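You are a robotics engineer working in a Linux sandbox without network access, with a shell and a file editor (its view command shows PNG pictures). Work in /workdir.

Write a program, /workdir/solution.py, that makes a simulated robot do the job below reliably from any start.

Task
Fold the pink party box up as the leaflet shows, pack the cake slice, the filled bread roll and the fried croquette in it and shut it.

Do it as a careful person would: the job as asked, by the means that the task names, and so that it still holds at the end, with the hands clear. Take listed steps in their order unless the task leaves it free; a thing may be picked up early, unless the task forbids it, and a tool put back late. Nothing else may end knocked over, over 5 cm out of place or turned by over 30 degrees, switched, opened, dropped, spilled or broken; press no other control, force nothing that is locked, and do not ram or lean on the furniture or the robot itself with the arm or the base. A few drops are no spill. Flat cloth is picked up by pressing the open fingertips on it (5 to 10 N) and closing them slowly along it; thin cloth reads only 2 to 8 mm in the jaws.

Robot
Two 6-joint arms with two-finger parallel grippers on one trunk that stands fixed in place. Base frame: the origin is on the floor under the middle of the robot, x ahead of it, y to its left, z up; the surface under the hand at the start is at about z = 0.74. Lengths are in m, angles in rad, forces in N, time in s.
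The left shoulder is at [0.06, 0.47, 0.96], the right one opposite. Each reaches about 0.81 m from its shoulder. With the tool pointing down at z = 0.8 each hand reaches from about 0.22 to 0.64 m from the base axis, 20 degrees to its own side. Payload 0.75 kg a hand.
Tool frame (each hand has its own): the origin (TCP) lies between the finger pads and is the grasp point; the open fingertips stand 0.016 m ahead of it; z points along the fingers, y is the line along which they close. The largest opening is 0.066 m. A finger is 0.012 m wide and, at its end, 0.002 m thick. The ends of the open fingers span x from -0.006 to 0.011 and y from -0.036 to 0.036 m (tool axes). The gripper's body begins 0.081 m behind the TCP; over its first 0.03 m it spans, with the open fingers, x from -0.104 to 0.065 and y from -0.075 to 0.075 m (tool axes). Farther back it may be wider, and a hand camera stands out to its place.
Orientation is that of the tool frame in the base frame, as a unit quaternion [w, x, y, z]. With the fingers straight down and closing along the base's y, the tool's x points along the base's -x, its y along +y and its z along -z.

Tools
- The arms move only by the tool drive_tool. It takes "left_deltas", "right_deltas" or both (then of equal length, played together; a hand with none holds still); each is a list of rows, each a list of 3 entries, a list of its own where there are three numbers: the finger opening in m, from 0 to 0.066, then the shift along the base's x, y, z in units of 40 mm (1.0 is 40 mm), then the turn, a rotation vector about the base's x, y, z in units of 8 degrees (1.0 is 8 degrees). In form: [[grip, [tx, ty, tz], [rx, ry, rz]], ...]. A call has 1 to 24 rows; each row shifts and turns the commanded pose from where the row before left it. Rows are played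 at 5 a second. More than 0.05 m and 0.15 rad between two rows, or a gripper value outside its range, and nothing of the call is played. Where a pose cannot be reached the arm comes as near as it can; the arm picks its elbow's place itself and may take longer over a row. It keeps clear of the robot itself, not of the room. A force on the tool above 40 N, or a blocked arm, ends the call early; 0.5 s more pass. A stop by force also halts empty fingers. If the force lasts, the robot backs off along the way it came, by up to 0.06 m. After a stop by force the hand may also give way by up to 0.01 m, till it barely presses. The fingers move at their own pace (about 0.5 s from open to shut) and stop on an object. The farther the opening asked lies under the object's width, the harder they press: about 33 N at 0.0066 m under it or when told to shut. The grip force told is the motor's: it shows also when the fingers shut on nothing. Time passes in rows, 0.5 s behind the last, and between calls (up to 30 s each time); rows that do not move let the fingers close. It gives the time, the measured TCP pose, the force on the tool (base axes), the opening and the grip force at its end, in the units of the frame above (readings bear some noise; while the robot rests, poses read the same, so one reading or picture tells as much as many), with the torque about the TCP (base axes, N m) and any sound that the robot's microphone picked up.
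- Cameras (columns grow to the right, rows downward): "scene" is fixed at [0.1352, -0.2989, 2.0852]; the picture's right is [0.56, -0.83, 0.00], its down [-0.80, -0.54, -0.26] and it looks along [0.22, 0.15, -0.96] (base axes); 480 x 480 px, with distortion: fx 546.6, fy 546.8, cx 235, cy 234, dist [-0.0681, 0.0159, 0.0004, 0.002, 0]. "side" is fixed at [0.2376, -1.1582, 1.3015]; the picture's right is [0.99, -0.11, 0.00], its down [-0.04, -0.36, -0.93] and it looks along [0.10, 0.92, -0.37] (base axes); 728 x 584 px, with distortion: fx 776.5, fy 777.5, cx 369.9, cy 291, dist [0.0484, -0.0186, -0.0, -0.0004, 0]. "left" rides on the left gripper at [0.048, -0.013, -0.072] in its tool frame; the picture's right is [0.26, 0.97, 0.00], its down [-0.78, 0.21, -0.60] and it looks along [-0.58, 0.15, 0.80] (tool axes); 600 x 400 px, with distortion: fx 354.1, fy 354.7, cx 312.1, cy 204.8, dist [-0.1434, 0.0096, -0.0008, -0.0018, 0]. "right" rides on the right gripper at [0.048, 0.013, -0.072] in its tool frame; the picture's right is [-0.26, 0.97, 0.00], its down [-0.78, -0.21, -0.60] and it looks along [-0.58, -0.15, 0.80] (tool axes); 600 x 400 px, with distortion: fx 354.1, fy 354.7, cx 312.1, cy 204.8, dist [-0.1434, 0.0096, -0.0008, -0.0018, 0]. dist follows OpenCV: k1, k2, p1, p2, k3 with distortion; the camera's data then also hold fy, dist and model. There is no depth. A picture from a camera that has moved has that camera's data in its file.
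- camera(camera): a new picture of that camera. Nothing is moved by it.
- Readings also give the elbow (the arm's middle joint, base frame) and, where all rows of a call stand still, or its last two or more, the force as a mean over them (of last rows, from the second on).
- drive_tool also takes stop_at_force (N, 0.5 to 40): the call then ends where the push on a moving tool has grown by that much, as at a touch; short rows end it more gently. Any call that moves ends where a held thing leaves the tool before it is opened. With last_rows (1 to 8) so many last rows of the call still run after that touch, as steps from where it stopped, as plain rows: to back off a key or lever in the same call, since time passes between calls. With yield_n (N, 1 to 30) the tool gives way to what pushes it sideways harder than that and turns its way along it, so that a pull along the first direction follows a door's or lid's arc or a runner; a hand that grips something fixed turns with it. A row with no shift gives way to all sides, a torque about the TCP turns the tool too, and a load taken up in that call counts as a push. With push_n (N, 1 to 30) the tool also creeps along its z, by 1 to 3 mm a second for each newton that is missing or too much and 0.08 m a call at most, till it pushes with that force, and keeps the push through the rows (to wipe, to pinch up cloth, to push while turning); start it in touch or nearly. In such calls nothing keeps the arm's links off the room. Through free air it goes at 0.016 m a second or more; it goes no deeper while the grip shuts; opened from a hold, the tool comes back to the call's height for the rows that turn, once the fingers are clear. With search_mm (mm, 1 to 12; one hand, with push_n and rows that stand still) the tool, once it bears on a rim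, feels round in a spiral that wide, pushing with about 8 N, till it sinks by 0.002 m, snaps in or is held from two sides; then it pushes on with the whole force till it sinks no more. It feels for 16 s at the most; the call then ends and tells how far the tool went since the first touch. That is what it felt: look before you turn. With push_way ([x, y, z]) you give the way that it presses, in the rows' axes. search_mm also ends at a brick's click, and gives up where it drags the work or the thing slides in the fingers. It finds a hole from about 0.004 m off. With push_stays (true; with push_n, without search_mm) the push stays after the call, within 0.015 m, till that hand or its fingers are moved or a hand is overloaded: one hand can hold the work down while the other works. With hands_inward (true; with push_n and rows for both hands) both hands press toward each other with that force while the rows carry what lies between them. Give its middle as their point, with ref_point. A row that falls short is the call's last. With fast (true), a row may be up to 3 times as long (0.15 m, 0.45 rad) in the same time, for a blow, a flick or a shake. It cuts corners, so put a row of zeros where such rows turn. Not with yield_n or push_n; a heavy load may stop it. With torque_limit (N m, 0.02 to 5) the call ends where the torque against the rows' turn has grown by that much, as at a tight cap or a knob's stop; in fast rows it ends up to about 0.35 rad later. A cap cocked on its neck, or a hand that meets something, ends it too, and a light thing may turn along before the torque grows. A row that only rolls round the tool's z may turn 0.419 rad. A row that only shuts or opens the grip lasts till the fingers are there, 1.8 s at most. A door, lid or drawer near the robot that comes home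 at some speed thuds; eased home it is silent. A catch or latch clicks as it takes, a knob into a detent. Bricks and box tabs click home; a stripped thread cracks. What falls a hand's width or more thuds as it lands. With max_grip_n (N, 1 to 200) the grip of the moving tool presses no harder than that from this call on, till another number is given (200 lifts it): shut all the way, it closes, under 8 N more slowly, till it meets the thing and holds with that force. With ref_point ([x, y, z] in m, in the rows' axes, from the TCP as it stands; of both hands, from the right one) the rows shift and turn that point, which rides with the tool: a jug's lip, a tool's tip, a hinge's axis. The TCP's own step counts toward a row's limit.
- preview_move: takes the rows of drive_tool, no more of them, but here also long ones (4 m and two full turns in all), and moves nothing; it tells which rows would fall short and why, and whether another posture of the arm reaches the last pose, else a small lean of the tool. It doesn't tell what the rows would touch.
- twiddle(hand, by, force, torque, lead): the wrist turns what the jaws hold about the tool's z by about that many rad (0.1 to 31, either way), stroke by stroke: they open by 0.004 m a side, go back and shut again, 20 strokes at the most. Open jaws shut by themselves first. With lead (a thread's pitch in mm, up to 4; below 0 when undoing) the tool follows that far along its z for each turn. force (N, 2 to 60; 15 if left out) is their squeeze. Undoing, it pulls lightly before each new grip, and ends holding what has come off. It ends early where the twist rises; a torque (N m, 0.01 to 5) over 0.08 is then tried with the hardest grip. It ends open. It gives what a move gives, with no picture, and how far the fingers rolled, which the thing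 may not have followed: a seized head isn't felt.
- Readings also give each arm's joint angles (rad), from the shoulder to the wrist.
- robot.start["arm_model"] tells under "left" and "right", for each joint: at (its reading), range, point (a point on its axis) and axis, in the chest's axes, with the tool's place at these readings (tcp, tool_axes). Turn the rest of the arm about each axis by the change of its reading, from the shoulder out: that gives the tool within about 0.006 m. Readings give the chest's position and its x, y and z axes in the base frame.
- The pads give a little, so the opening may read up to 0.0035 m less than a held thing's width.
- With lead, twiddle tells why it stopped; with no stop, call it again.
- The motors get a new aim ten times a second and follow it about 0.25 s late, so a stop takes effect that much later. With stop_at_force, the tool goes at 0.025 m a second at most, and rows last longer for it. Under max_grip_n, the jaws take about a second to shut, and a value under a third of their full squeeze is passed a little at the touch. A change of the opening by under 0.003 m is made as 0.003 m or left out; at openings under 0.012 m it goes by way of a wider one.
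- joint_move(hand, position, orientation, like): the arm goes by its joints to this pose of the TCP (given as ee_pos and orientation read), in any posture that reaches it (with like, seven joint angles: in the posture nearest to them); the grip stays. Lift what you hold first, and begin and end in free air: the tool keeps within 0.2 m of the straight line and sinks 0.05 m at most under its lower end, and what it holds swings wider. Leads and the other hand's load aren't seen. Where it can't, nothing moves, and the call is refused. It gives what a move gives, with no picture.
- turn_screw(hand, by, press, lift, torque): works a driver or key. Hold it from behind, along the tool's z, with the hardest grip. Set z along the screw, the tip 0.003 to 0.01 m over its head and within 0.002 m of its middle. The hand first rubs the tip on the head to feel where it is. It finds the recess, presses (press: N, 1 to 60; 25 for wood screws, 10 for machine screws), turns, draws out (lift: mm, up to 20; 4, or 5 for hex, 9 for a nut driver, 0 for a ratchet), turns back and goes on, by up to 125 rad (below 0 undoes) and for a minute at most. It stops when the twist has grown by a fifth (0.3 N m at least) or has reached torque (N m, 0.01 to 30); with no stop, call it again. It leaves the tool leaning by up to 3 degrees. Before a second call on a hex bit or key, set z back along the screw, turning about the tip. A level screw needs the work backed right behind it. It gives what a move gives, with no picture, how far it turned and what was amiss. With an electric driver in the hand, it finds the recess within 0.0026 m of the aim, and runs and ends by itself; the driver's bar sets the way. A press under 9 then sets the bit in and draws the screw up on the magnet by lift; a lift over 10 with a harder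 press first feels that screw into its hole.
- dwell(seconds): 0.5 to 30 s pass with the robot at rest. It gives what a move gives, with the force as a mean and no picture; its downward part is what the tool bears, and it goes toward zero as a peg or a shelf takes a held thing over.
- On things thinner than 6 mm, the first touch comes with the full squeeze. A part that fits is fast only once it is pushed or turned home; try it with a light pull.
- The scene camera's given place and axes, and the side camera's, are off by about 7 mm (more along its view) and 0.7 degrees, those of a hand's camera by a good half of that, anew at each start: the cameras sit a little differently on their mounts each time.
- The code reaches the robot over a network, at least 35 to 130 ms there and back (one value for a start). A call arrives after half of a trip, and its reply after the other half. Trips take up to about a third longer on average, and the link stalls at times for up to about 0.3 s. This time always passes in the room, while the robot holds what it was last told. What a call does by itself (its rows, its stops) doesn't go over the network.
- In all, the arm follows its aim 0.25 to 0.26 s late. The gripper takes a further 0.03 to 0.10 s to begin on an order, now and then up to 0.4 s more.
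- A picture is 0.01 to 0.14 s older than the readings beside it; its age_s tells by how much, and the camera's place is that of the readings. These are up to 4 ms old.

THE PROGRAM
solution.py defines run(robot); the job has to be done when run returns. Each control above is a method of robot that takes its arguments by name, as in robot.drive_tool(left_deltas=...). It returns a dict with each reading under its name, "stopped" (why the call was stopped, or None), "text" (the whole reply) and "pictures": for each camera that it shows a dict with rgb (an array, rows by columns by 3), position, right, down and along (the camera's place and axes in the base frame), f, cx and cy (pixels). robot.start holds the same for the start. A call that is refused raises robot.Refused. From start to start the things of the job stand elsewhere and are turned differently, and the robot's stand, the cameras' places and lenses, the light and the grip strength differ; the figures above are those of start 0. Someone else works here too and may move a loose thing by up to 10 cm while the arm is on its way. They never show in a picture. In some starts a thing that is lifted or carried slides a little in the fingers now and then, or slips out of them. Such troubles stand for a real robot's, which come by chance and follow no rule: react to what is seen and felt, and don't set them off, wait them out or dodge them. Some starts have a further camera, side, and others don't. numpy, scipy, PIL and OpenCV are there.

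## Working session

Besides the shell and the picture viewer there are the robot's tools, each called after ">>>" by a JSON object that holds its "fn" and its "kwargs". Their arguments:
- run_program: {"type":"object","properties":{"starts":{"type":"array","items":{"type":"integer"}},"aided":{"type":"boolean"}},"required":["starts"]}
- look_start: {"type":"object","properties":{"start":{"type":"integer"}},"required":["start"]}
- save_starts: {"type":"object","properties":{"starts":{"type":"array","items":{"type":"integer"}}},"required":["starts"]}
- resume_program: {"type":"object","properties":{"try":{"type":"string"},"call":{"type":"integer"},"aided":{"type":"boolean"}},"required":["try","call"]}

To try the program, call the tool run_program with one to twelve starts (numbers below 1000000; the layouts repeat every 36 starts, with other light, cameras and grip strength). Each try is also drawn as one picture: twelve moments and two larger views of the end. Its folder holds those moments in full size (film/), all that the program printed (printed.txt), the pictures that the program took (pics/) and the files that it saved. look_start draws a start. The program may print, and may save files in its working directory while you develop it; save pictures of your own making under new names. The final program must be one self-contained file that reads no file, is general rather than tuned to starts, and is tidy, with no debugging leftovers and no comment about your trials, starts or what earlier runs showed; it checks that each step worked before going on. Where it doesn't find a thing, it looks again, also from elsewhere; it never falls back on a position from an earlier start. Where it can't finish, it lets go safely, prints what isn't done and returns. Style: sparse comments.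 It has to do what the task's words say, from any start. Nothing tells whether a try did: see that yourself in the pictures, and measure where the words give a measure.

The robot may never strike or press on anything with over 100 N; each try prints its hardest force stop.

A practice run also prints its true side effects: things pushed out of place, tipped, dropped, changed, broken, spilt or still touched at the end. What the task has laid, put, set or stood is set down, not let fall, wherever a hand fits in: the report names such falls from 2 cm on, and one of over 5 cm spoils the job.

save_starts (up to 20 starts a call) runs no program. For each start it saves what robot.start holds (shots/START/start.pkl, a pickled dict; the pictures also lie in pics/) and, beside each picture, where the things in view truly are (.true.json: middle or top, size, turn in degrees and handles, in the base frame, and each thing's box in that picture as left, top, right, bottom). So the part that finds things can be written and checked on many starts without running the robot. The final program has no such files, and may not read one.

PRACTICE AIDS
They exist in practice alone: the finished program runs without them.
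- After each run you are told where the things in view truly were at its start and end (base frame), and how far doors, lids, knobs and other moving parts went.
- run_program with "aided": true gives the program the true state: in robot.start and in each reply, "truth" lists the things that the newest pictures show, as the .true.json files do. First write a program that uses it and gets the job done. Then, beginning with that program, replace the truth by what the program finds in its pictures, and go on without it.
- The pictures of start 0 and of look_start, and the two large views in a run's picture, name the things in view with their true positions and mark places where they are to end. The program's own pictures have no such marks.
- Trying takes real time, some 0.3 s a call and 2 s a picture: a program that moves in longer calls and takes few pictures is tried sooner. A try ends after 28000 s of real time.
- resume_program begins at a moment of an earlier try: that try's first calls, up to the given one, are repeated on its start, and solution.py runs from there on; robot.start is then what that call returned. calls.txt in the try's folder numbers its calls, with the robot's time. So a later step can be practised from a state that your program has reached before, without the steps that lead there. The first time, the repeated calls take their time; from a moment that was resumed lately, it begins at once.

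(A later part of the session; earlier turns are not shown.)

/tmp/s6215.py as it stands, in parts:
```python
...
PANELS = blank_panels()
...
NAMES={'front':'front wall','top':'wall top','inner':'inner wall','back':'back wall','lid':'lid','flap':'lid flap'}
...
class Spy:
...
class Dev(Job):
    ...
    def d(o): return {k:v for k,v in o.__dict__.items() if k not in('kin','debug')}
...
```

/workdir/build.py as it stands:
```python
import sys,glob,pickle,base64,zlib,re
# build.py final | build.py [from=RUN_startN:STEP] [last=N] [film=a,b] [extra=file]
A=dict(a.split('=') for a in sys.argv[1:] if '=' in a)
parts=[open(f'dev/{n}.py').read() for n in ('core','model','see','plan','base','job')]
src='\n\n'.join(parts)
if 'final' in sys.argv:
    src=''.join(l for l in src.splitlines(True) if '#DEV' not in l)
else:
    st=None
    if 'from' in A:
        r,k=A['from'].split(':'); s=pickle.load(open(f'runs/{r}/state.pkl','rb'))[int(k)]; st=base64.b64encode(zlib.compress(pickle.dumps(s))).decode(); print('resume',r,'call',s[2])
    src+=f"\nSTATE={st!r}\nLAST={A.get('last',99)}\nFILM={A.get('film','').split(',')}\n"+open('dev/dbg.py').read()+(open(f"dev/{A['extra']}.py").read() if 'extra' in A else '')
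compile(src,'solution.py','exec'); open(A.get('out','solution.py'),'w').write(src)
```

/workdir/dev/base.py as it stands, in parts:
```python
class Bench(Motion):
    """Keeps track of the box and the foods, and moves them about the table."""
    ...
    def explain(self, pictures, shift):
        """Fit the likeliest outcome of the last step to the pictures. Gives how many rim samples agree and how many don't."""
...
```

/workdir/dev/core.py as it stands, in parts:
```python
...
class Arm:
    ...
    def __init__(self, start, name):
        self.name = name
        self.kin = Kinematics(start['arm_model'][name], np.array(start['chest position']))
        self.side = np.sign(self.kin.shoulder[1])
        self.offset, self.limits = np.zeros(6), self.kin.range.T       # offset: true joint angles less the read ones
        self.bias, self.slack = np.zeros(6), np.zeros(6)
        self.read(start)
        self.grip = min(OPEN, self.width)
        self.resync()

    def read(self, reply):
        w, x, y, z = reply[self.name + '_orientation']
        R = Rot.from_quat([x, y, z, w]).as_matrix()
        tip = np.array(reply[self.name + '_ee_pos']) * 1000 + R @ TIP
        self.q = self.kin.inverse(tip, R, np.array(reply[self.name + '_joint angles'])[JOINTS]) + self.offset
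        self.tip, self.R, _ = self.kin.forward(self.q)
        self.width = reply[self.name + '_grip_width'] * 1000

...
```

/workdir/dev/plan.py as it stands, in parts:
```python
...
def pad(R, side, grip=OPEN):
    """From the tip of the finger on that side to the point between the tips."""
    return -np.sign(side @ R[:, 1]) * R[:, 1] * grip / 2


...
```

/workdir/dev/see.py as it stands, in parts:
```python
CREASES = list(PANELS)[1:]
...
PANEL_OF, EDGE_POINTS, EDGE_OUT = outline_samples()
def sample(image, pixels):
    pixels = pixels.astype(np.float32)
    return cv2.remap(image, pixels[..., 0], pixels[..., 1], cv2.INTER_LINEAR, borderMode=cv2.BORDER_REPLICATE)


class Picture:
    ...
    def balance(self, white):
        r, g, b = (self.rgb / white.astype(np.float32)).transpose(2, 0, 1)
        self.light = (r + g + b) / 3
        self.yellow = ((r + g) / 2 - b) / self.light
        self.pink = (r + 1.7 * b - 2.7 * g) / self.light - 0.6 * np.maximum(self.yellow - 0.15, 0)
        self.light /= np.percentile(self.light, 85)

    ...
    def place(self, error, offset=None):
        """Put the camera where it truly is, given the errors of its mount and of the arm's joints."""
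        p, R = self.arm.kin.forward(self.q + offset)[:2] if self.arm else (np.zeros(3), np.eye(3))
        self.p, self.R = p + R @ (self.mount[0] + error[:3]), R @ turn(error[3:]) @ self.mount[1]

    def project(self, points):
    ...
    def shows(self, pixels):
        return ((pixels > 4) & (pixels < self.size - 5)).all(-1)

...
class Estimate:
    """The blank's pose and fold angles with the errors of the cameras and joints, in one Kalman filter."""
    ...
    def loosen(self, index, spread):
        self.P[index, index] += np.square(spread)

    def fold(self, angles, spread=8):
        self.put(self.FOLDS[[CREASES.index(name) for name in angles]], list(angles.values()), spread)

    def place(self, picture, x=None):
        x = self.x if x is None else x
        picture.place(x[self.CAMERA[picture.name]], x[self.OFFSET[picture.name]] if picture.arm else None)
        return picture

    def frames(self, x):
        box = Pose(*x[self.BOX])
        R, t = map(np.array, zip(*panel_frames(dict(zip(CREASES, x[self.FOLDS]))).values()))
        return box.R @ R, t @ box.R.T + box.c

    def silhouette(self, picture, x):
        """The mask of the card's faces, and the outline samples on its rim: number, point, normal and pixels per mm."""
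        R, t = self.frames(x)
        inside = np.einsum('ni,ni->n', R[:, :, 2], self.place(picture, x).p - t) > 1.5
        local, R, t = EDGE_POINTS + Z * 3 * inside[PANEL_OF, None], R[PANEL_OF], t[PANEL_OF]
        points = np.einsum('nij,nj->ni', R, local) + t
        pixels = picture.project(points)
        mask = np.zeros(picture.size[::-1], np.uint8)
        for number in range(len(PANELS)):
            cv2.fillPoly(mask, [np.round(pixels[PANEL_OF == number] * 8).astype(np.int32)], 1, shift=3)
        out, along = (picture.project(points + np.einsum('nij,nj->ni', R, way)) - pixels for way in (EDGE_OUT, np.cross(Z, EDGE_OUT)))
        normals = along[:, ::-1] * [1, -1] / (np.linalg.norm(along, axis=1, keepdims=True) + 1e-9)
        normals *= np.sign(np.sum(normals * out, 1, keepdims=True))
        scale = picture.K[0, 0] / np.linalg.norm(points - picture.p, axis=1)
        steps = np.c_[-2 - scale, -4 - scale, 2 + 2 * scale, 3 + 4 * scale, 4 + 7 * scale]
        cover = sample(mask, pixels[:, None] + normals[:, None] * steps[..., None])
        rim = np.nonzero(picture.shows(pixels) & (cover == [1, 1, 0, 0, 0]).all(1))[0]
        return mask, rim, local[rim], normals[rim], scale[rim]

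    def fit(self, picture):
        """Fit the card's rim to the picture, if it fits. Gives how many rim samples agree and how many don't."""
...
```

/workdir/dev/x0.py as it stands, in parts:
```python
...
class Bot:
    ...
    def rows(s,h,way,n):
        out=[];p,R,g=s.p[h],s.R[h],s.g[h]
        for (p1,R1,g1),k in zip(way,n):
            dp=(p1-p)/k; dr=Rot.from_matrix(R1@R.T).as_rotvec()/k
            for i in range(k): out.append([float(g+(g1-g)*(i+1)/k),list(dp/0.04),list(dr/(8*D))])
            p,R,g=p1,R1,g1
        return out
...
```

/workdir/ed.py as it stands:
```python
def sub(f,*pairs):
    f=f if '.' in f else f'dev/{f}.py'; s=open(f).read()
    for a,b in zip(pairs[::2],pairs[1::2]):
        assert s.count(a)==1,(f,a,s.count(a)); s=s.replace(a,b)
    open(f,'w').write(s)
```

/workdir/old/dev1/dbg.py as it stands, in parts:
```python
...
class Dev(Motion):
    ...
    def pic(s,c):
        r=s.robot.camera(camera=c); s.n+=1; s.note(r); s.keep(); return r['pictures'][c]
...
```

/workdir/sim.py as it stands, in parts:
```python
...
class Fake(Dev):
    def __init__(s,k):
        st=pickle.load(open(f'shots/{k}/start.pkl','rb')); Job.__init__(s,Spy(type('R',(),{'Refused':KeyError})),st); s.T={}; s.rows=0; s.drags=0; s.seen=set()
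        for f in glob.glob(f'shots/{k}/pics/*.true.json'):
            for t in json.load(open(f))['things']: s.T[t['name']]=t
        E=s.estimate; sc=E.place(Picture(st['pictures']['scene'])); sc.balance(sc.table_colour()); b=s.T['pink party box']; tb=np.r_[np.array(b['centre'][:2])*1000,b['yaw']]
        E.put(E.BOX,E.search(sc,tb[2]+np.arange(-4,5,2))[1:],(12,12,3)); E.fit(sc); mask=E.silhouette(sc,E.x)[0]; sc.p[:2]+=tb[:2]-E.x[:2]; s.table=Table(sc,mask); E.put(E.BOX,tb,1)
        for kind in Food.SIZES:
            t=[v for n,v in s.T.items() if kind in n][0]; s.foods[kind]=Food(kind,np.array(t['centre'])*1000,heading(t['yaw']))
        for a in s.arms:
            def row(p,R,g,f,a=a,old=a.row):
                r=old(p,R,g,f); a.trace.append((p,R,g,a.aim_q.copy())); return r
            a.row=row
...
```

>>> {"fn": "resume_program", "kwargs": {"try": "061_start0", "call": 55, "aided": true}}

```text
start 0: the program ran to its end; ended at 870 s after 366 calls; force stops 0; side effects: none; picture: runs/062_start0/film.png
truly, at the start (base frame, m): pink party box middle [0.442, 0.023, 0.741], turned 6.0 degrees; cake slice middle [0.299, -0.232, 0.754], turned -64.0 degrees; pink party box inside top [0.442, 0.025, 0.743], turned 6.0 degrees; filled bread roll middle [0.508, -0.228, 0.754], turned -114.0 degrees; fried croquette middle [0.609, -0.286, 0.75], turned 136.0 degrees; pink party box left side middle [0.332, 0.012, 0.741], turned to -0.0 degrees (shut 90.0, open 0.0); pink party box inner wall middle [0.459, -0.136, 0.741], turned to -0.0 degrees (shut 90.0, open 0.0); pink party box left front ear middle [0.342, -0.08, 0.741], turned to -0.0 degrees (shut 90.0, open 0.0); pink party box left back ear middle [0.322, 0.104, 0.741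], turned to 0.0 degrees (shut 90.0, open 0.0); pink party box wall top middle [0.455, -0.104, 0.741], turned to -0.0 degrees (shut 90.0, open 0.0); pink party box front wall middle [0.452, -0.072, 0.741], turned to -0.0 degrees (shut 90.0, open 0.0); pink party box back wall middle [0.432, 0.119, 0.741], turned to -0.0 degrees (shut 90.0, open 0.0); pink party box left lid wing middle [0.324, 0.201, 0.741], turned to 0.0 degrees (shut 90.0, open 0.0); pink party box lid middle [0.422, 0.209, 0.741], turned to -0.0 degrees (shut 90.0, open 0.0); pink party box right side middle [0.552, 0.035, 0.741], turned to -0.0 degrees (shut 90.0, open 0.0); pink party box right front ear middle [0.562, -0.057, 0.741], turned to -0.0 degrees (shut 90.0, open 0.0)
truly, at the end (base frame, m): pink party box middle [0.393, 0.06, 0.742], turned 5.0 degrees; cake slice middle [0.301, -0.282, 0.754], turned 179.0 degrees; pink party box inside top [0.393, 0.061, 0.743], turned 5.0 degrees; filled bread roll middle [0.495, -0.282, 0.754], turned -20.0 degrees; fried croquette middle [0.609, -0.286, 0.75], turned 136.0 degrees; pink party box lid flap middle [0.368, 0.33, 0.741], turned to 0.0 degrees (shut 90.0, open 0.0); pink party box left lid wing middle [0.278, 0.239, 0.742], turned to 0.0 degrees (shut 90.0, open 0.0); pink party box left front ear middle [0.348, -0.006, 0.769], turned to 93.8 degrees (shut 90.0, open 0.0); pink party box lid middle [0.376, 0.245, 0.742], turned to -0.0 degrees (shut 90.0, open 0.0); pink party box inner wall middle [0.407, -0.1, 0.742], turned to 0.0 degrees (shut 90.0, open 0.0); pink party box wall top middle [0.405, -0.068, 0.742], turned to -0.0 degrees (shut 90.0, open 0.0); pink party box front wall middle [0.402, -0.036, 0.742], turned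 to 0.0 degrees (shut 90.0, open 0.0); pink party box left side middle [0.313, 0.052, 0.771], turned to 91.9 degrees (shut 90.0, open 0.0); pink party box right front ear middle [0.454, -0.011, 0.77], turned to 64.0 degrees (shut 90.0, open 0.0); pink party box left back ear middle [0.337, 0.115, 0.769], turned to 95.4 degrees (shut 90.0, open 0.0); pink party box right lid wing middle [0.474, 0.257, 0.742], turned to 0.0 degrees (shut 90.0, open 0.0)
truly, parts that move: pink party box left side turns from 90 (shut) to 0 (open) degrees: -0 at the start, -0 to 160.7 on the way, 91.9 at the end; pink party box inner wall turns from 90 (shut) to 0 (open) degrees: -0 at the start, -0 to -0 on the way, 0 at the end; pink party box left front ear turns from 90 (shut) to 0 (open) degrees: -0 at the start, -77.2 to 157.2 on the way, 93.8 at the end; pink party box left back ear turns from 90 (shut) to 0 (open) degrees: 0 at the start, -77.1 to 163.8 on the way, 95.4 at the end; pink party box wall top turns from 90 (shut) to 0 (open) degrees: -0 at the start, -0 to 0.1 on the way, -0 at the end; pink party box front wall turns from 90 (shut) to 0 (open) degrees: -0 at the start, -0 to -0 on the way, 0 at the end; pink party box back wall turns from 90 (shut) to 0 (open) degrees: -0 at the start, -0 to -0 on the way, 0 at the end; pink party box left lid wing turns from 90 (shut) to 0 (open) degrees: 0 at the start, 0 to 0 on the way, 0 at the end
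0.3] ls~79(92) lfe~-0(92) rfe~83(65) rbe~95(86) |
  #373 fold_ear r:e=[-11  11   5] F=[-4 -6  2] g=40 | ls=76 lfe=156
  #374 fold_ear r:e=[ 6 -1  1] F=[ 0 -1 -5] g=40 | lfe=93
  #375 fold_ear r:e=[2 0 3] F=[-8 -8  2] g=41 | ls=92
  #376 fold_ear r:e=[-2  3  1] F=[ 1 -1 -4] g=40 |
#381 inspect 667/2 674/1 677/1 617/38 at 395,56,5 err [-0.9  0.9  0.4] ls~80(92) lfe~0(93) rfe~81(65) rbe~96(86) | box=396,55,5
plan [395.  56.   5.] m=10 r:10(things) c=0 z=[-0.   0.5] b=[ 0.1 -0.9] 0 l:17(things) c=2 z=[-0.1 -0.4] b=[0.1 0.9] 0
#385 confirm 37/25 at 395,56,5 err [-0.9  0.9  0.4] ls~80(92) lfe~0(93) rfe~81(65) rbe~96(86) |
#386 confirm 206/0 at 395,56,5 err [-1.3  0.6  0.2] ls~80(92) lfe~0(93) rfe~81(65) rbe~96(86) |
  #387 approach r:e=[ 1 -2  1] F=[2 2 3] g=40 l:e=[1 0 3] F=[ 1 -1  3] g=0 |
  #388 press l:e=[0 1 2] F=[-1  2  8] g=0 |
  #389 press l:e=[0 0 0] F=[-2  1 22] g=0 |
#390 confirm 0/0 at 395,56,5 err [-1.3  0.6  0.2] ls~80(92) lfe~0(93) rfe~81(65) rbe~96(86) |
#391 confirm 192/0 at 395,56,5 err [-1.2  0.5  0.3] ls~80(92) lfe~0(93) rfe~81(65) rbe~96(86) |
  #393 fold_ear r:e=[-12  11   1] F=[-4 -6  2] g=40 | ls=76 lfe=157
  #394 fold_ear r:e=[4 0 0] F=[-1  0 -4] g=40 | ls=78 lfe=94
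  #395 fold_ear r:e=[2 0 0] F=[-9 -7  3] g=40 | ls=92
  #396 fold_ear r:e=[-2  4  0] F=[ 0  1 -4] g=40 |
#401 inspect 670/3 675/2 680/2 621/44 at 393,59,5 err [-0.9  0.6  0.3] ls~80(92) lfe~0(94) rfe~80(65) rbe~96(86) | box=394,58,5
plan [393.  59.   5.] m=9 r:9(things) c=0 z=[-0.   0.5] b=[ 0.1 -0.9] 0 l:17(things) c=2 z=[-0.1 -0.4] b=[0.1 0.9] 0
#405 confirm 39/24 at 393,59,5 err [-0.9  0.6  0.3] ls~80(92) lfe~0(94) rfe~80(65) rbe~96(86) |
#406 confirm 201/0 at 393,58,5 err [-1.1  0.2  0.2] ls~80(92) lfe~0(94) rfe~80(65) rbe~96(86) |
  #407 approach r:e=[ 1 -1  2] F=[1 1 3] g=40 l:e=[2 0 3] F=[ 0 -2  2] g=0 |
  #408 press l:e=[ 0 -1  2] F=[-3  5  9] g=0 | box=394,57,5
  #409 press l:e=[0 0 0] F=[ 1  2 25] g=0 |
#410 confirm 0/0 at 393,58,5 err [-1.1  1.2  0.2] ls~80(92) lfe~0(94) rfe~80(65) rbe~96(86) |
#411 confirm 190/0 at 393,58,5 err [-0.9  0.8  0.2] ls~80(92) lfe~0(94) rfe~80(65) rbe~96(86) |
  #413 fold_ear r:e=[-9 11  2] F=[-2 -6  3] g=40 | ls=76 lfe=155
  #414 fold_ear r:e=[ 5 -1  3] F=[-2  0 -4] g=40 | lfe=94
  #415 fold_ear r:e=[ 3 -1  2] F=[-10  -8   3] g=41 | ls=92
  #416 fold_ear r:e=[0 1 1] F=[ 1 -1 -4] g=40 |
#421 inspect 665/3 671/3 674/2 614/39 at 392,60,5 err [-1.1  0.3  0.3] ls~80(92) lfe~0(94) rfe~79(64) rbe~96(86) | box=393,60,5
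NOT DONE fold in an ear
```

```bash
cd /workdir; grep -v "approach\|press " runs/062_start0/printed.txt | cut -c1-220 | head -130
```

```text
=== step 1 clear the table from call 55 cpu 0
grasp cake [ 298. -236.] err [-1.3 -3.5] 0 t0
carry [ 300. -280.] m=20 r:20(j8) c=0 z=[0. 0.] b=[-0.4  0.9] 0
  #59 carry r:e=[1 0 1] F=[1 0 2] g=63 | box=442,23,6
  #60 carry r:e=[0 0 1] F=[1 0 2] g=63 |
  #61 carry r:e=[-3 -1  0] F=[-1 -1  3] g=36 |
  #62 carry r:e=[0 0 1] F=[ 3  4 -4] g=36 |
  #63 carry r:e=[-1 -3  0] F=[-1  0  2] g=36 |
  #64 carry r:e=[-1 -3  0] F=[-2 -1  2] g=49 |
  #65 carry r:e=[1 1 0] F=[ 5  4 -3] g=66 |
carried cake [ 300. -281.] err [-0.6  0.5] 1 t0 in box axes [-174.4 -288.3]
grasp brea [ 508. -226.] err [-0.   1.7] -66 t0
carry [ 500. -280.] m=28 r:28(j5) c=0 z=[0. 0.] b=[0. 1.] 0
  #69 carry r:e=[2 7 5] F=[-8 -4  2] g=66 |
  #70 carry r:e=[ 2 -2  1] F=[1 1 2] g=66 |
  #71 carry r:e=[ 0 -4 -2] F=[1 1 2] g=44 |
  #72 carry r:e=[ 1 -1 -1] F=[ 8  4 -5] g=44 |
  #73 carry r:e=[-1 -2  1] F=[-2 -1  2] g=44 |
  #74 carry r:e=[-1 -2  0] F=[-2 -1  2] g=58 |
  #75 carry r:e=[ 0 -2  2] F=[-8 -2  1] g=66 |
carried brea [ 496. -283.] err [ 1.2 -0.9] 20 t0 in box axes [  20.  -311.3]
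=== step 2 fold up a side from call 76 cpu 4
goal [360. 135.  12.] m=19
drag [360. 135.  12.] m=9 l:9(j7) c=4 z=[ 0.3 -0.2] b=[ 1. -0.] [105   0   3] r:21(j7) c=5 z=[0.2 0.3] b=[ 1.  -0.1] [   0 -100    3]
#80 confirm 87/0 at 442,24,6 err [-0.4  1.2  0.4] |
  #84 drag l:e=[-3 -1  2] F=[ 4 -3 -4] g=0 r:e=[ 4  0 -1] F=[ 0  2 -4] g=0 | box=372,128,11
#89 inspect 448/9 at 371,129,11 err [-1.1  1.  -0.3] |
plan [371. 129.  11.] m=18 l:31(j7) c=2 z=[-0.1 -0.4] b=[ 0.4 -0.9] 0 r:18(platform) c=3 z=[0.5 0.3] b=[ 0.9 -0.4] 0
#93 confirm 98/0 at 371,128,11 err [-0.6 -0.2 -0. ] |
#97 confirm 49/1 at 373,129,10 err [-0.1 -1.1  0.5] |
  #98 lift_edge l:e=[4 3 1] F=[ 8  5 10] g=66 |
  #99 lift_edge l:e=[-25 -19  -7] F=[ 8 -6 -3] g=66 | rs=9
  #100 lift_edge l:e=[2 3 0] F=[-8  4  4] g=66 |
  #103 fold_over l:e=[-1 -2  2] F=[ 1  2 20] g=16 | rs=161 rbe=-77 rfe=-77 box=373,129,10
  #104 fold_over l:e=[ 1  2 -2] F=[-1 -1 -3] g=66 | rs=93 rbe=-42 rfe=-42
#109 inspect 445/12 352/62 241/118 218/144 324/120 at 371,123,11 err [0.4 1.3 0.1] rs~94(93) rfe~-40(-42) rbe~-40(-42) | box=371,122,11
=== step 3 fold up a side from call 109 cpu 8
goal [438.  60.   2.] m=14
drag [438.  60.   2.] m=12 l:12(j7) c=3 z=[ 0.2 -0.2] b=[1.  0.1] [  0 -30   3] r:17(j7) c=6 z=[0.2 0.3] b=[1. 0.] [   0 -165    3]
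#112 confirm 74/4 at 372,123,11 err [ 0.8  1.1 -0.5] |
  #116 drag l:e=[5 0 3] F=[ 4 -4 -4] g=0 r:e=[-1  2  1] F=[ 2  2 -6] g=0 | box=430,64,6
#120 inspect 534/3 at 431,65,7 err [1.3 1.1 0.7] |
plan [431.  65.   7.] m=14 r:14(j7) c=5 z=[0.  0.5] b=[-0.3  0.8] 0 l:15(things) c=7 z=[ 0.2 -0.5] b=[1. 0.] 0
#124 confirm 171/5 at 432,64,7 err [1.7 0.5 0.9] |
#128 confirm 79/0 at 431,63,6 err [-0.6  0.3  0.3] |
  #129 lift_edge r:e=[ 5 -2  3] F=[-8  1 -2] g=66 | box=436,64,7
  #130 lift_edge r:e=[ 31 -13   8] F=[ 0 -1 -4] g=66 | ls=15 box=438,63,8
  #131 lift_edge r:e=[ 1 -2  1] F=[2 2 2] g=66 |
  #134 fold_over r:e=[7 0 4] F=[-6 -6 13] g=17 | ls=161 lbe=-77 lfe=-77
  #135 fold_over r:e=[1 3 1] F=[ 4  5 -3] g=66 | ls=94 lbe=-43 lfe=-43
#140 inspect 640/0 585/53 567/59 449/90 450/93 at 433,68,8 err [ 0.3  0.4 -0. ] ls~91(94) lfe~-40(-43) lbe~-40(-43) | box=433,68,8
=== step 4 fold in an ear from call 140 cpu 21
plan [433.  68.   8.] m=20 l:22(j7) c=0 z=[ 0.1 -0.5] b=[ 0.1 -0.9] 0 r:20(j5) c=3 z=[0.  0.6] b=[-1.  -0.1] 0
#144 confirm 77/2 at 433,68,8 err [ 0.4 -0.   0.2] |
#148 confirm 47/8 at 436,68,8 err [ 3.  -0.5  0.1] |
  #150 fold_ear l:e=[ 4 -1  2] F=[-4  4  2] g=40 | rs=83 rbe=156
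  #151 fold_ear l:e=[ 1  2 -2] F=[ 0  0 -4] g=40 | rbe=86
#156 inspect 630/2 615/8 580/32 596/50 at 430,65,8 err [0.5 0.7 0.8] rbe~89(86) | box=429,64,7
=== step 5 fold in an ear from call 156 cpu 23
plan [430.  65.   8.] m=8 l:8(j7) c=0 z=[ 0.1 -0.5] b=[-0.1  0.9] 0 r:22(j7) c=5 z=[0.1 0.6] b=[0.6 0.7] 0
#160 confirm 90/1 at 430,67,8 err [0.5 2.9 0.8] |
#164 confirm 0/4 at 430,67,8 err [-1.5  3.9 -0.2] |
#165 confirm 208/1 at 431,64,8 err [-0.4  0.9  0.1] |
  #167 fold_ear l:e=[-3 -6  4] F=[-2  4  3] g=40 | ls=83 lbe=153
  #168 fold_ear l:e=[4 3 0] F=[-1 -1 -4] g=40 | lbe=85
#173 inspect 611/10 618/10 654/1 557/51 at 428,60,8 err [ 0.4  0.8 -0. ] lbe~2(85) | box=428,59,8
plan [428.  60.   8.] m=8 l:8(j7) c=0 z=[ 0.1 -0.4] b=[ 0.1 -0.9] 0 r:20(things) c=5 z=[0.1 0.6] b=[ 0.9 -0.4] 0
#176 confirm 119/8 at 428,60,8 err [-0.1  1.1  0. ] lbe~2(85) |
#180 confirm 110/1 at 429,61,8 err [0.1 0.2 0.5] lbe~2(85) |
  #182 fold_ear l:e=[-4 -9  3] F=[-4  5  2] g=40 | lbe=162
  #183 fold_ear l:e=[2 1 1] F=[-1  0 -4] g=40 | lbe=93
#188 inspect 647/3 638/2 664/3 588/38 at 426,57,8 err [1.  1.2 0.6] lbe~1(93) | box=425,56,7
plan [426.  57.   8.] m=7 l:7(j7) c=0 z=[ 0.1 -0.5] b=[ 0.1 -0.9] 0 r:18(j7) c=4 z=[0.  0.4] b=[ 0.9 -0.5] 0
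#191 confirm 123/9 at 425,58,8 err [0.2 1.7 0.7] lbe~1(93) |
#195 confirm 90/9 at 425,57,8 err [0.2 0.1 0.8] lbe~1(93) |
  #197 fold_ear l:e=[ -5 -11   3] F=[-4  6  2] g=40 | lbe=163
  #198 fold_ear l:e=[1 0 1] F=[-1  0 -4] g=40 | lbe=96
#203 inspect 652/3 640/2 665/2 590/39 at 424,55,7 err [1.7 0.7 0.4] lbe~1(96) | box=422,54,7
plan [424.  55.   7.] m=7 l:7(j7) c=0 z=[ 0.1 -0.5] b=[ 0.1 -0.9] 0 r:19(j7) c=4 z=[0.  0.4] b=[ 0.9 -0.5] 0
#206 confirm 126/8 at 423,55,7 err [0.9 1.4 0.4] lbe~0(96) |
#210 confirm 90/10 at 422,55,8 err [-0.7 -0.2  0.5] lbe~0(96) |
  #212 fold_ear l:e=[-6 -7  4] F=[-4  5  2] g=40 | lbe=162
  #213 fold_ear l:e=[ 1 -1  1] F=[ 0 -1 -4] g=40 | lbe=97
#218 inspect 649/3 645/3 669/3 594/39 at 421,53,7 err [1.4 0.7 0.2] lbe~0(97) | box=420,52,7
plan [421.  53.   7.] m=8 l:8(j7) c=0 z=[ 0.1 -0.4] b=[ 0.1 -0.9] 0 r:17(j7) c=3 z=[0.1 0.6] b=[ 0.9 -0.4] 0
#221 confirm 114/1 at 421,52,7 err [0.7 0.2 0.5] lbe~0(97) |
#225 confirm 92/1 at 421,52,8 err [ 0.6 -0.5  0.6] lbe~0(97) |
  #227 fold_ear l:e=[-6 -8  3] F=[-3  6  2] g=40 | lbe=163
  #228 fold_ear l:e=[2 0 1] F=[ 1  0 -2] g=40 | lbe=97
#233 inspect 635/4 630/4 657/7 579/39 at 418,49,7 err [1.6 1.3 0.9] lbe~0(97) | box=416,48,6
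plan [418.  49.   7.] m=8 l:8(j7) c=0 z=[ 0.  -0.4] b=[ 0.1 -0.9] 0 r:18(j7) c=3 z=[0.1 0.6] b=[ 0.9 -0.4] 0
#236 confirm 120/1 at 417,49,7 err [0.9 1.  0.8] lbe~0(97) |
#240 confirm 98/3 at 418,49,7 err [ 0.9 -1.4  0.9] lbe~0(97) |
  #242 fold_ear l:e=[ -6 -11   3] F=[-4  4  2] g=40 | lbe=164
  #243 fold_ear l:e=[1 0 1] F=[ 0  1 -4] g=40 | lbe=98
#248 inspect 628/8 622/6 649/10 576/38 at 414,47,7 err [1.  0.7 0.6] lbe~1(98) | box=413,46,6
plan [414.  47.   7.] m=8 l:8(j7) c=0 z=[ 0.  -0.4] b=[ 0.1 -0.9] 0 r:20(j7) c=3 z=[0.1 0.6] b=[ 0.9 -0.4] 0
#251 confirm 118/3 at 413,47,7 err [0.3 0.8 0.5] lbe~1(98) |
#255 confirm 76/7 at 414,46,6 err [ 1.2 -1.   0.4] lbe~1(98) |
  #257 fold_ear l:e=[-6 -9  3] F=[-3  5  3] g=40 | lbe=161
  #258 fold_ear l:e=[1 0 0] F=[-1  0 -4] g=40 | lbe=98
#263 inspect 641/9 635/8 648/12 576/41 at 410,43,6 err [1.8 0.9 0.2] lbe~84(98) | box=408,42,6
=== step 6 fold in an ear from call 263 cpu 40
plan [410.  43.   6.] m=4 r:4(reach) c=0 z=[-0.1  0.5] b=[ 0.1 -0.9] 0 l:12(things) c=2 z=[ 0.  -0.4] b=[-1.   0.1] 0
#267 confirm 75/14 at 408,42,6 err [ 0.1  0.5 -0.1] lbe~84(98) |
#271 confirm 0/9 at 408,42,6 err [ 0.1  1.5 -0.1] lbe~84(98) |
#272 confirm 207/1 at 409,42,6 err [ 1.1  0.8 -0.1] lbe~84(98) |
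  #274 fold_ear r:e=[-1 -3  6] F=[-7 -7  2] g=40 | rfe=138
  #275 fold_ear r:e=[  0 -12  -2] F=[ 0 -1 -4] g=40 | rfe=76
  #276 fold_ear r:e=[-3 -1  1] F=[14 11 -4] g=40 | rs=92
  #277 fold_ear r:e=[ 6 -8  2] F=[-1  0 -3] g=40 |
#282 inspect 600/2 573/7 554/43 556/63 at 407,45,6 err [0.5 0.9 0.8] lbe~84(98) rfe~85(76) | box=407,44,5
=== step 7 fold in an ear from call 282 cpu 44
plan [407.  45.   6.] m=13 r:13(things) c=0 z=[-0.1  0.5] b=[ 0.1 -0.9] 0 l:14(things) c=4 z=[ 0.1 -0.4] b=[0.8 0.5] 0
#286 confirm 29/11 at 407,45,6 err [0.5 0.9 0.8] lbe~84(98) rfe~85(76) |
#287 confirm 173/0 at 408,45,6 err [1.  1.  0.9] lbe~83(98) rfe~85(76) |
#291 confirm 27/2 at 407,45,6 err [0.8 1.7 1. ] lbe~83(96) rfe~85(76) |
  #293 fold_ear r:e=[-10  10   1] F=[-4 -6  3] g=40 | ls=77 lfe=155
  #294 fold_ear r:e=[ 3  1 -1] F=[ 0  0 -4] g=40 | lfe=86 rfe=72
  #295 fold_ear r:e=[ 1 -1  2] F=[-8 -8  3] g=41 | ls=92 box=406,44,5
  #296 fold_ear r:e=[-1  3  1] F=[ 1 -1 -5] g=40 |
#301 inspect 672/2 680/2 699/2 624/40 at 404,47,6 err [-0.3  0.9  0.6] ls~82(92) lfe~0(86) lbe~84(95) rfe~85(72) | box=404,46,5
plan [404.  47.   6.] m=13 r:13(things) c=0 z=[-0.   0.5] b=[ 0.1 -0.9] 0 l:13(things) c=4 z=[ 0.1 -0.4] b=[0.8 0.5] 0
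#305 confirm 41/7 at 402,47,6 err [-2.   0.5  1.3] ls~82(92) lfe~0(86) lbe~84(95) rfe~85(72) |
#306 confirm 205/0 at 403,47,6 err [-0.9  0.7  0.5] ls~82(92) lfe~0(86) lbe~84(95) rfe~85(72) |
#310 confirm 19/1 at 403,47,6 err [-0.7  0.6  1. ] ls~81(92) lfe~0(86) lbe~84(95) rfe~85(72) |
#311 confirm 237/0 at 404,46,5 err [-0.4  0.4  0.5] ls~81(92) lfe~0(86) lbe~85(95) rfe~85(72) |
  #313 fold_ear r:e=[-11  11   1] F=[-3 -5  2] g=40 | ls=76 lfe=157
  #314 fold_ear r:e=[1 0 1] F=[-1  0 -5] g=40 | ls=79 lfe=91 rfe=68
  #315 fold_ear r:e=[ 2 -1  0] F=[-7 -7  3] g=41 | ls=92
```

```bash
cd /workdir && cat runs/062_start0/pics/171_scene.json | head -30; ls runs/062_start0/pics | sed -n 40,60p; cat > rp.py <<'EOF'
# replay helpers for saved looks
import sys,pickle,json,glob,os,time
os.system('python3 build.py out=/tmp/r%d.py'%os.getpid()); exec(open('/tmp/r%d.py'%os.getpid()).read())
def load(run):
    run=glob.glob(f'runs/{run}*')[0]; saved,st=pickle.load(open(run+'/looks.pkl','rb'))
    k=run.split('start')[1]
    if 'arm_model' not in st: st={**pickle.load(open(f'shots/{k}/start.pkl','rb')),**st}
    j=Dev(Spy(type('R',(),{'Refused':KeyError})),st); j.run=run; return j,saved
def pics(j,r):
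    out=[]
    for n,name,q in r['pics']:
        f=[x for d in(0,-1,1) for x in glob.glob(f'{j.run}/pics/{n+d:03d}_{name}.png')][0]; d=json.load(open(f[:-3]+'json')); d['rgb']=cv2.imread(f)[...,::-1]
        arm={'left':j.left,'right':j.right}.get(name)
        if arm: arm.q,arm.offset=q,np.zeros(6)
        p=Picture(d,arm); p.balance(r['white'][name]); p.n=n; out.append(p)
    return out
def before(j,r):
    j.estimate=Estimate(); j.estimate.x,j.estimate.P,j.outcomes=copy.deepcopy(r['before'])
def true_angles(r): return {k:r['T'][n]['now'] for k,n in NAMES.items() if n in r['T']}
def draw(E,pic,k=1,crop=True,W=520,wire=False):
    im=cv2.resize(np.clip(pic.rgb[...,::-1],0,255).astype(np.uint8),None,fx=k,fy=k,interpolation=cv2.INTER_CUBIC)
    R,t=E.frames(E.x); px=E.place(pic).project(np.einsum('nij,nj->ni',R[PANEL_OF],EDGE_POINTS)+t[PANEL_OF])
    if wire:
        for p in px: cv2.circle(im,tuple(np.round(((p+0.5)*k-0.5)*8).astype(int)),5,(0,0,0),-1,cv2.LINE_AA,3)
    if hasattr(E,'debug') and not wire:
        for p,a,l in zip(*E.debug[:3]):
            cv2.circle(im,tuple(np.round(((p+0.5)*k-0.5)*8).astype(int)),10,(0,200,0) if a else (0,0,255) if l else (255,128,0),-1,cv2.LINE_AA,3)
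    if crop:
        a=np.clip(px.min(0)-15,0,pic.size-20).astype(int)*k; b=np.clip(px.max(0)+15,20,pic.size).astype(int)*k; im=im[a[1]:b[1],a[0]:b[0]]
    s=W/max(im.shape[1],im.shape[0]*1.2); im=cv2.resize(im,None,fx=s,fy=s,interpolation=cv2.INTER_AREA if s<1 else cv2.INTER_CUBIC)
    cv2.putText(im,f'{pic.n}',(4,16),0,0.55,(0,255,255),2); return im
def sheet(ims,cols,out='v/a.png'):
    W=max(i.shape[1] for i in ims); rows=[]
    for i in range(0,len(ims),cols):
        r=ims[i:i+cols]; H=max(x.shape[0] for x in r)
        rows.append(np.hstack([np.pad(x,((0,H-x.shape[0]),(0,W-x.shape[1]),(0,0))) for x in r]+[np.zeros((H,W,3),np.uint8)]*(cols-len(r))))
    if os.path.exists(out): os.remove(out)
    cv2.imwrite(out,np.vstack(rows))
def look(saved,n): return [r for r in saved if r['pics'][-1][0]==n][0]
EOF
cat > r1.py <<'EOF'
exec(open('rp.py').read())
j,saved=load(sys.argv[1]); r=look(saved,int(sys.argv[2])); P=pics(j,r); ims=[]
for h in map(int,sys.argv[3].split(',')):
    before(j,r); E=j.estimate; E.loosen(E.BOX,(r['shift'],r['shift'],r['shift']/3)); E.loosen(E.FOLDS,np.where(np.abs(E.x[E.FOLDS])>5,r['shift']/2,0)); E.fold(j.outcomes[h])
    for p in P: print(h,p.name,E.fit(p)); ims.append(draw(E,p,2))
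sheet(ims,len(P))
EOF
python3 r1.py 062 173 0,2
```

```text
151_left.png
152_right.json
152_right.png
155_right.json
155_right.png
156_left.json
156_left.png
160_right.json
160_right.png
172_scene.json
172_scene.png
173_left.json
173_left.png
174_right.json
174_right.png
177_left.json
177_left.png
178_right.json
178_right.png
182_left.json
182_left.png
0 scene (np.int64(206), np.int64(10))
0 left (np.int64(170), np.int64(35))
0 right (np.int64(168), np.int64(23))
2 scene (np.int64(210), np.int64(10))
2 left (np.int64(180), np.int64(37))
2 right (np.int64(171), np.int64(30))cat: runs/062_start0/pics/171_scene.json: No such file or directory
```

View /workdir/v/a.png

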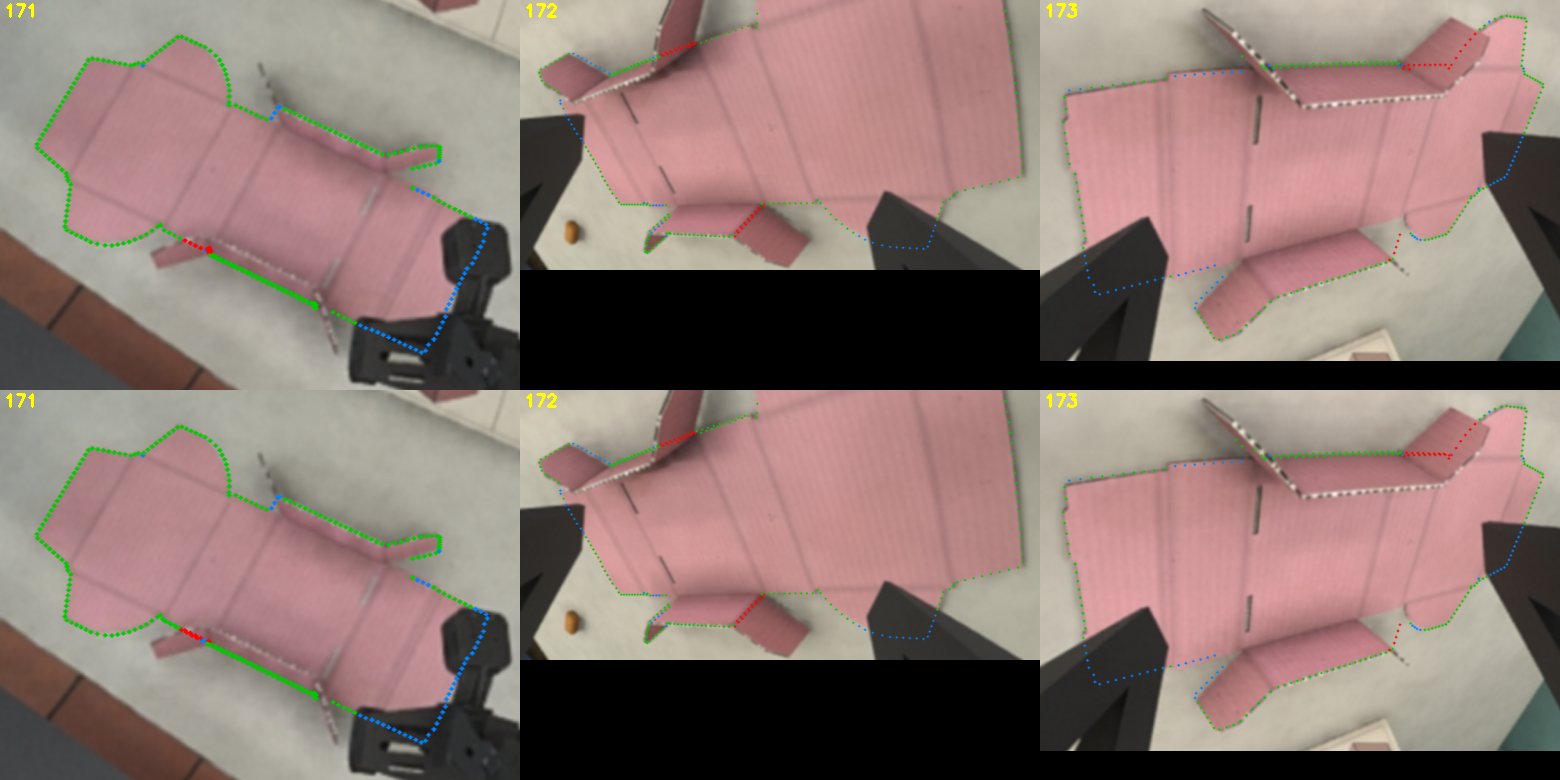

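```bash
cd /workdir && ls runs/062_start0/pics/*.png | wc -l; ls runs/062_start0/pics/*.png | head -12; sed -n 50,95p runs/062_start0/calls.txt | cut -c1-120; wc -l runs/062_start0/calls.txt;  grep -c camera runs/062_start0/calls.txt
```

```text
138
runs/062_start0/pics/077_scene.png
runs/062_start0/pics/080_right.png
runs/062_start0/pics/090_right.png
runs/062_start0/pics/093_right.png
runs/062_start0/pics/102_right.png
runs/062_start0/pics/106_left.png
runs/062_start0/pics/107_right.png
runs/062_start0/pics/115_scene.png
runs/062_start0/pics/116_left.png
runs/062_start0/pics/117_right.png
runs/062_start0/pics/120_left.png
runs/062_start0/pics/121_right.png
50 147.2 s camera
51 151.3 s drive_tool
52 155.1 s drive_tool
53 155.2 s camera
54 159.7 s drive_tool
55 159.7 s camera
56 164.0 s drive_tool
57 167.9 s drive_tool
58 168.0 s camera
59 169.6 s drive_tool
60 171.2 s drive_tool
61 175.0 s drive_tool
62 179.2 s drive_tool
63 180.7 s drive_tool
64 182.3 s drive_tool
65 184.2 s drive_tool
66 184.2 s camera
67 191.0 s drive_tool
68 191.1 s camera
69 193.4 s drive_tool
70 195.2 s drive_tool
71 198.4 s drive_tool
72 201.8 s drive_tool
73 203.4 s drive_tool
74 204.9 s drive_tool
75 206.7 s drive_tool
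76 206.8 s camera
77 212.3 s drive_tool
78 216.8 s drive_tool
79 216.9 s camera
80 217.0 s camera
81 218.6 s drive_tool
82 220.2 s drive_tool
83 221.1 s drive_tool
84 225.9 s drive_tool
85 229.4 s drive_tool
86 232.6 s drive_tool
87 232.7 s camera
88 232.8 s camera
89 232.9 s camera
90 237.2 s drive_tool
91 240.7 s drive_tool
92 240.8 s camera
93 240.9 s camera
94 242.5 s drive_tool
95 243.9 s drive_tool
421 runs/062_start0/calls.txt
157
```

```bash
cd /workdir && python3 - <<'EOF'
from ed import sub
sub('rp.py',"j.run=run; return j,saved","""j.run=run
    files=sorted((f for f in glob.glob(run+'/pics/*.png') if not os.path.basename(f).startswith('000')),key=lambda f:int(os.path.basename(f).split('_')[0]))
    calls=[int(l.split()[0]) for l in open(run+'/calls.txt') if 'camera' in l]; j.files=dict(zip(calls[::-1],files[::-1])); return j,saved""",
"f=[x for d in(0,-1,1) for x in glob.glob(f'{j.run}/pics/{n+d:03d}_{name}.png')][0];","f=j.files[n]; assert name in f;")
EOF
python3 r1.py 062 173 0,2
```

```text
0 scene (np.int64(205), np.int64(0))
0 left (np.int64(202), np.int64(0))
0 right (np.int64(203), np.int64(10))
2 scene (np.int64(213), np.int64(0))
2 left (np.int64(217), np.int64(0))
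2 right (np.int64(218), np.int64(2))
```

View /workdir/v/a.png

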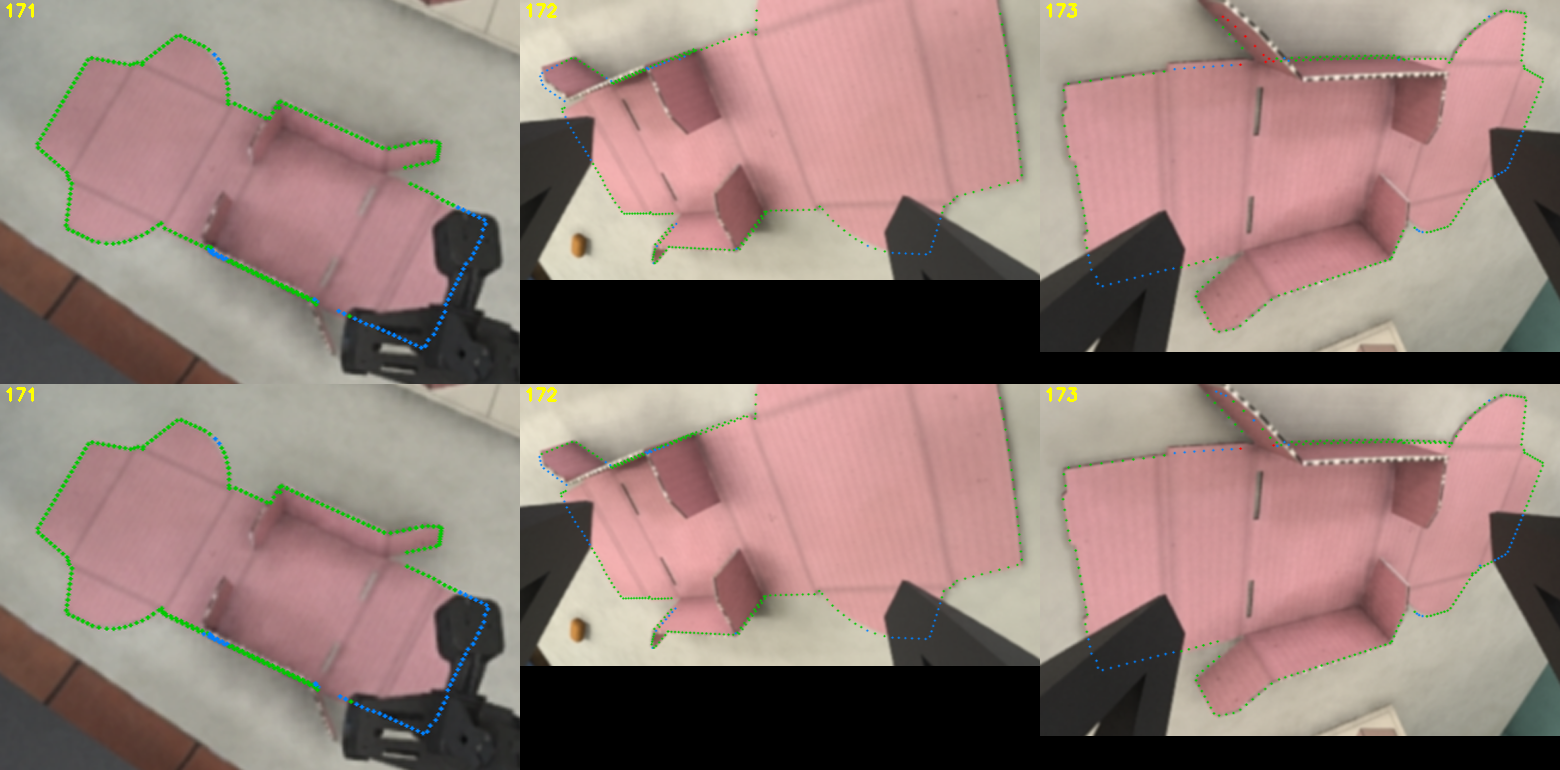

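```bash
cd /workdir && cat > r2.py <<'EOF'
exec(open('rp.py').read())
j,saved=load(sys.argv[1])
def measure(E,P,name,angles):
    number=list(PANELS).index(name); i=E.FOLDS[CREASES.index(name)]
    own=PANEL_OF==number
    _,point,out,_=PANELS[name]
    own&=((EDGE_POINTS[:,:2]-point)@out>12)&((np.abs(EDGE_POINTS[:,0])>90)|(name[0]!='ear'))
    S=[]
    for a in angles:
        x=E.x.copy(); x[i]=a; R,t=E.frames(x); pts=(EDGE_POINTS[own]+Z*1.5)@R[number].T+t[number]; s=[]
        for p in P:
            px=E.place(p).project(pts); al=p.project(pts+np.cross(Z,EDGE_OUT[own])@R[number].T)-px
            n=al[:,::-1]*[1,-1]/(np.linalg.norm(al,axis=1,keepdims=True)+1e-9); sc=p.K[0,0]/np.linalg.norm(pts-p.p,axis=1)
            line=px[:,None]+n[:,None]*((1+2*sc)[:,None]*np.linspace(-1,1,7))[...,None]
            g=np.log(sample(p.rgb[...,1].copy(),line))
            v=np.minimum(np.ptp(g,axis=1)/0.2,1)*p.shows(px)*(sample(p.light,line).min(1)>0.3)
            s.append(v.mean())
        S.append(s)
    return np.array(S)
A=np.arange(-60,131,4)
for r in saved:
    if r['by']!='inspect': continue
    P=pics(j,r); before(j,r); T=true_angles(r); names=[k for k in j.outcomes[0] if k[0] in('ear','wing') or k=='flap']
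    if not names: continue
    j.outcomes=[{k:T.get(k,v) for k,v in j.outcomes[0].items()}]; j.estimate.fold({k:v for k,v in T.items() if abs(v)>5},3); Bench.explain(j,P,r['shift'])
    for k in names:
        S=measure(j.estimate,P,k,A); s=S.sum(1); b=s.argmax(); far=np.abs(A-A[b])>20
        print(P[-1].n,k,'true',T.get(k),'best',A[b],S[b].round(2)*10,f'{s[b]:.2f} second {A[far][s[far].argmax()]} {s[far].max():.2f}')
EOF
python3 r2.py 062
```

```text
109 ('ear', 1, 1) true -41.8 best -40 [ 9.5 10.   9.6] 2.91 second 128 1.47
109 ('ear', 1, -1) true -41.8 best -40 [ 8.8 10.   4.9] 2.37 second 16 1.32
140 ('ear', -1, 1) true -42.8 best -40 [9.7 5.4 9.3] 2.44 second -12 1.23
140 ('ear', -1, -1) true -42.8 best -40 [ 8.5 10.   9.6] 2.81 second -16 1.11
156 ('ear', 1, 1) true 86.2 best 88 [ 8.7 10.  10. ] 2.87 second 36 1.22
173 ('ear', -1, 1) true 85.0 best 84 [10.  10.   9.9] 2.99 second 0 1.50
188 ('ear', -1, 1) true 93.2 best 96 [10. 10. 10.] 3.00 second 0 1.65
203 ('ear', -1, 1) true 96.0 best 96 [10.  10.   9.9] 2.99 second 120 1.60
218 ('ear', -1, 1) true 96.8 best 100 [10.   9.8 10. ] 2.98 second -4 1.61
233 ('ear', -1, 1) true 97.4 best 100 [10.   9.8 10. ] 2.98 second 0 1.58
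248 ('ear', -1, 1) true 98.0 best 100 [10. 10. 10.] 3.00 second 0 1.65
263 ('ear', -1, 1) true 98.0 best 100 [10. 10. 10.] 3.00 second -4 1.68
282 ('ear', 1, -1) true 75.9 best 76 [ 9.1 10.   9.8] 2.89 second 52 1.75
301 ('ear', -1, -1) true 86.0 best 84 [ 7.2  5.9 10. ] 2.31 second -24 1.28
321 ('ear', -1, -1) true 91.0 best 88 [ 9.4  6.1 10. ] 2.55 second 60 1.21
341 ('ear', -1, -1) true 92.5 best 92 [8.5 6.8 9.8] 2.51 second -20 1.35
361 ('ear', -1, -1) true 92.5 best 88 [ 9.1  5.5 10. ] 2.47 second -28 1.16
381 ('ear', -1, -1) true 93.0 best 92 [ 9.1  6.9 10. ] 2.60 second 4 1.20
401 ('ear', -1, -1) true 93.8 best 92 [ 9.1  6.9 10. ] 2.60 second 68 1.24
421 ('ear', -1, -1) true 93.8 best 92 [ 9.3  6.  10. ] 2.53 second -28 1.19
```

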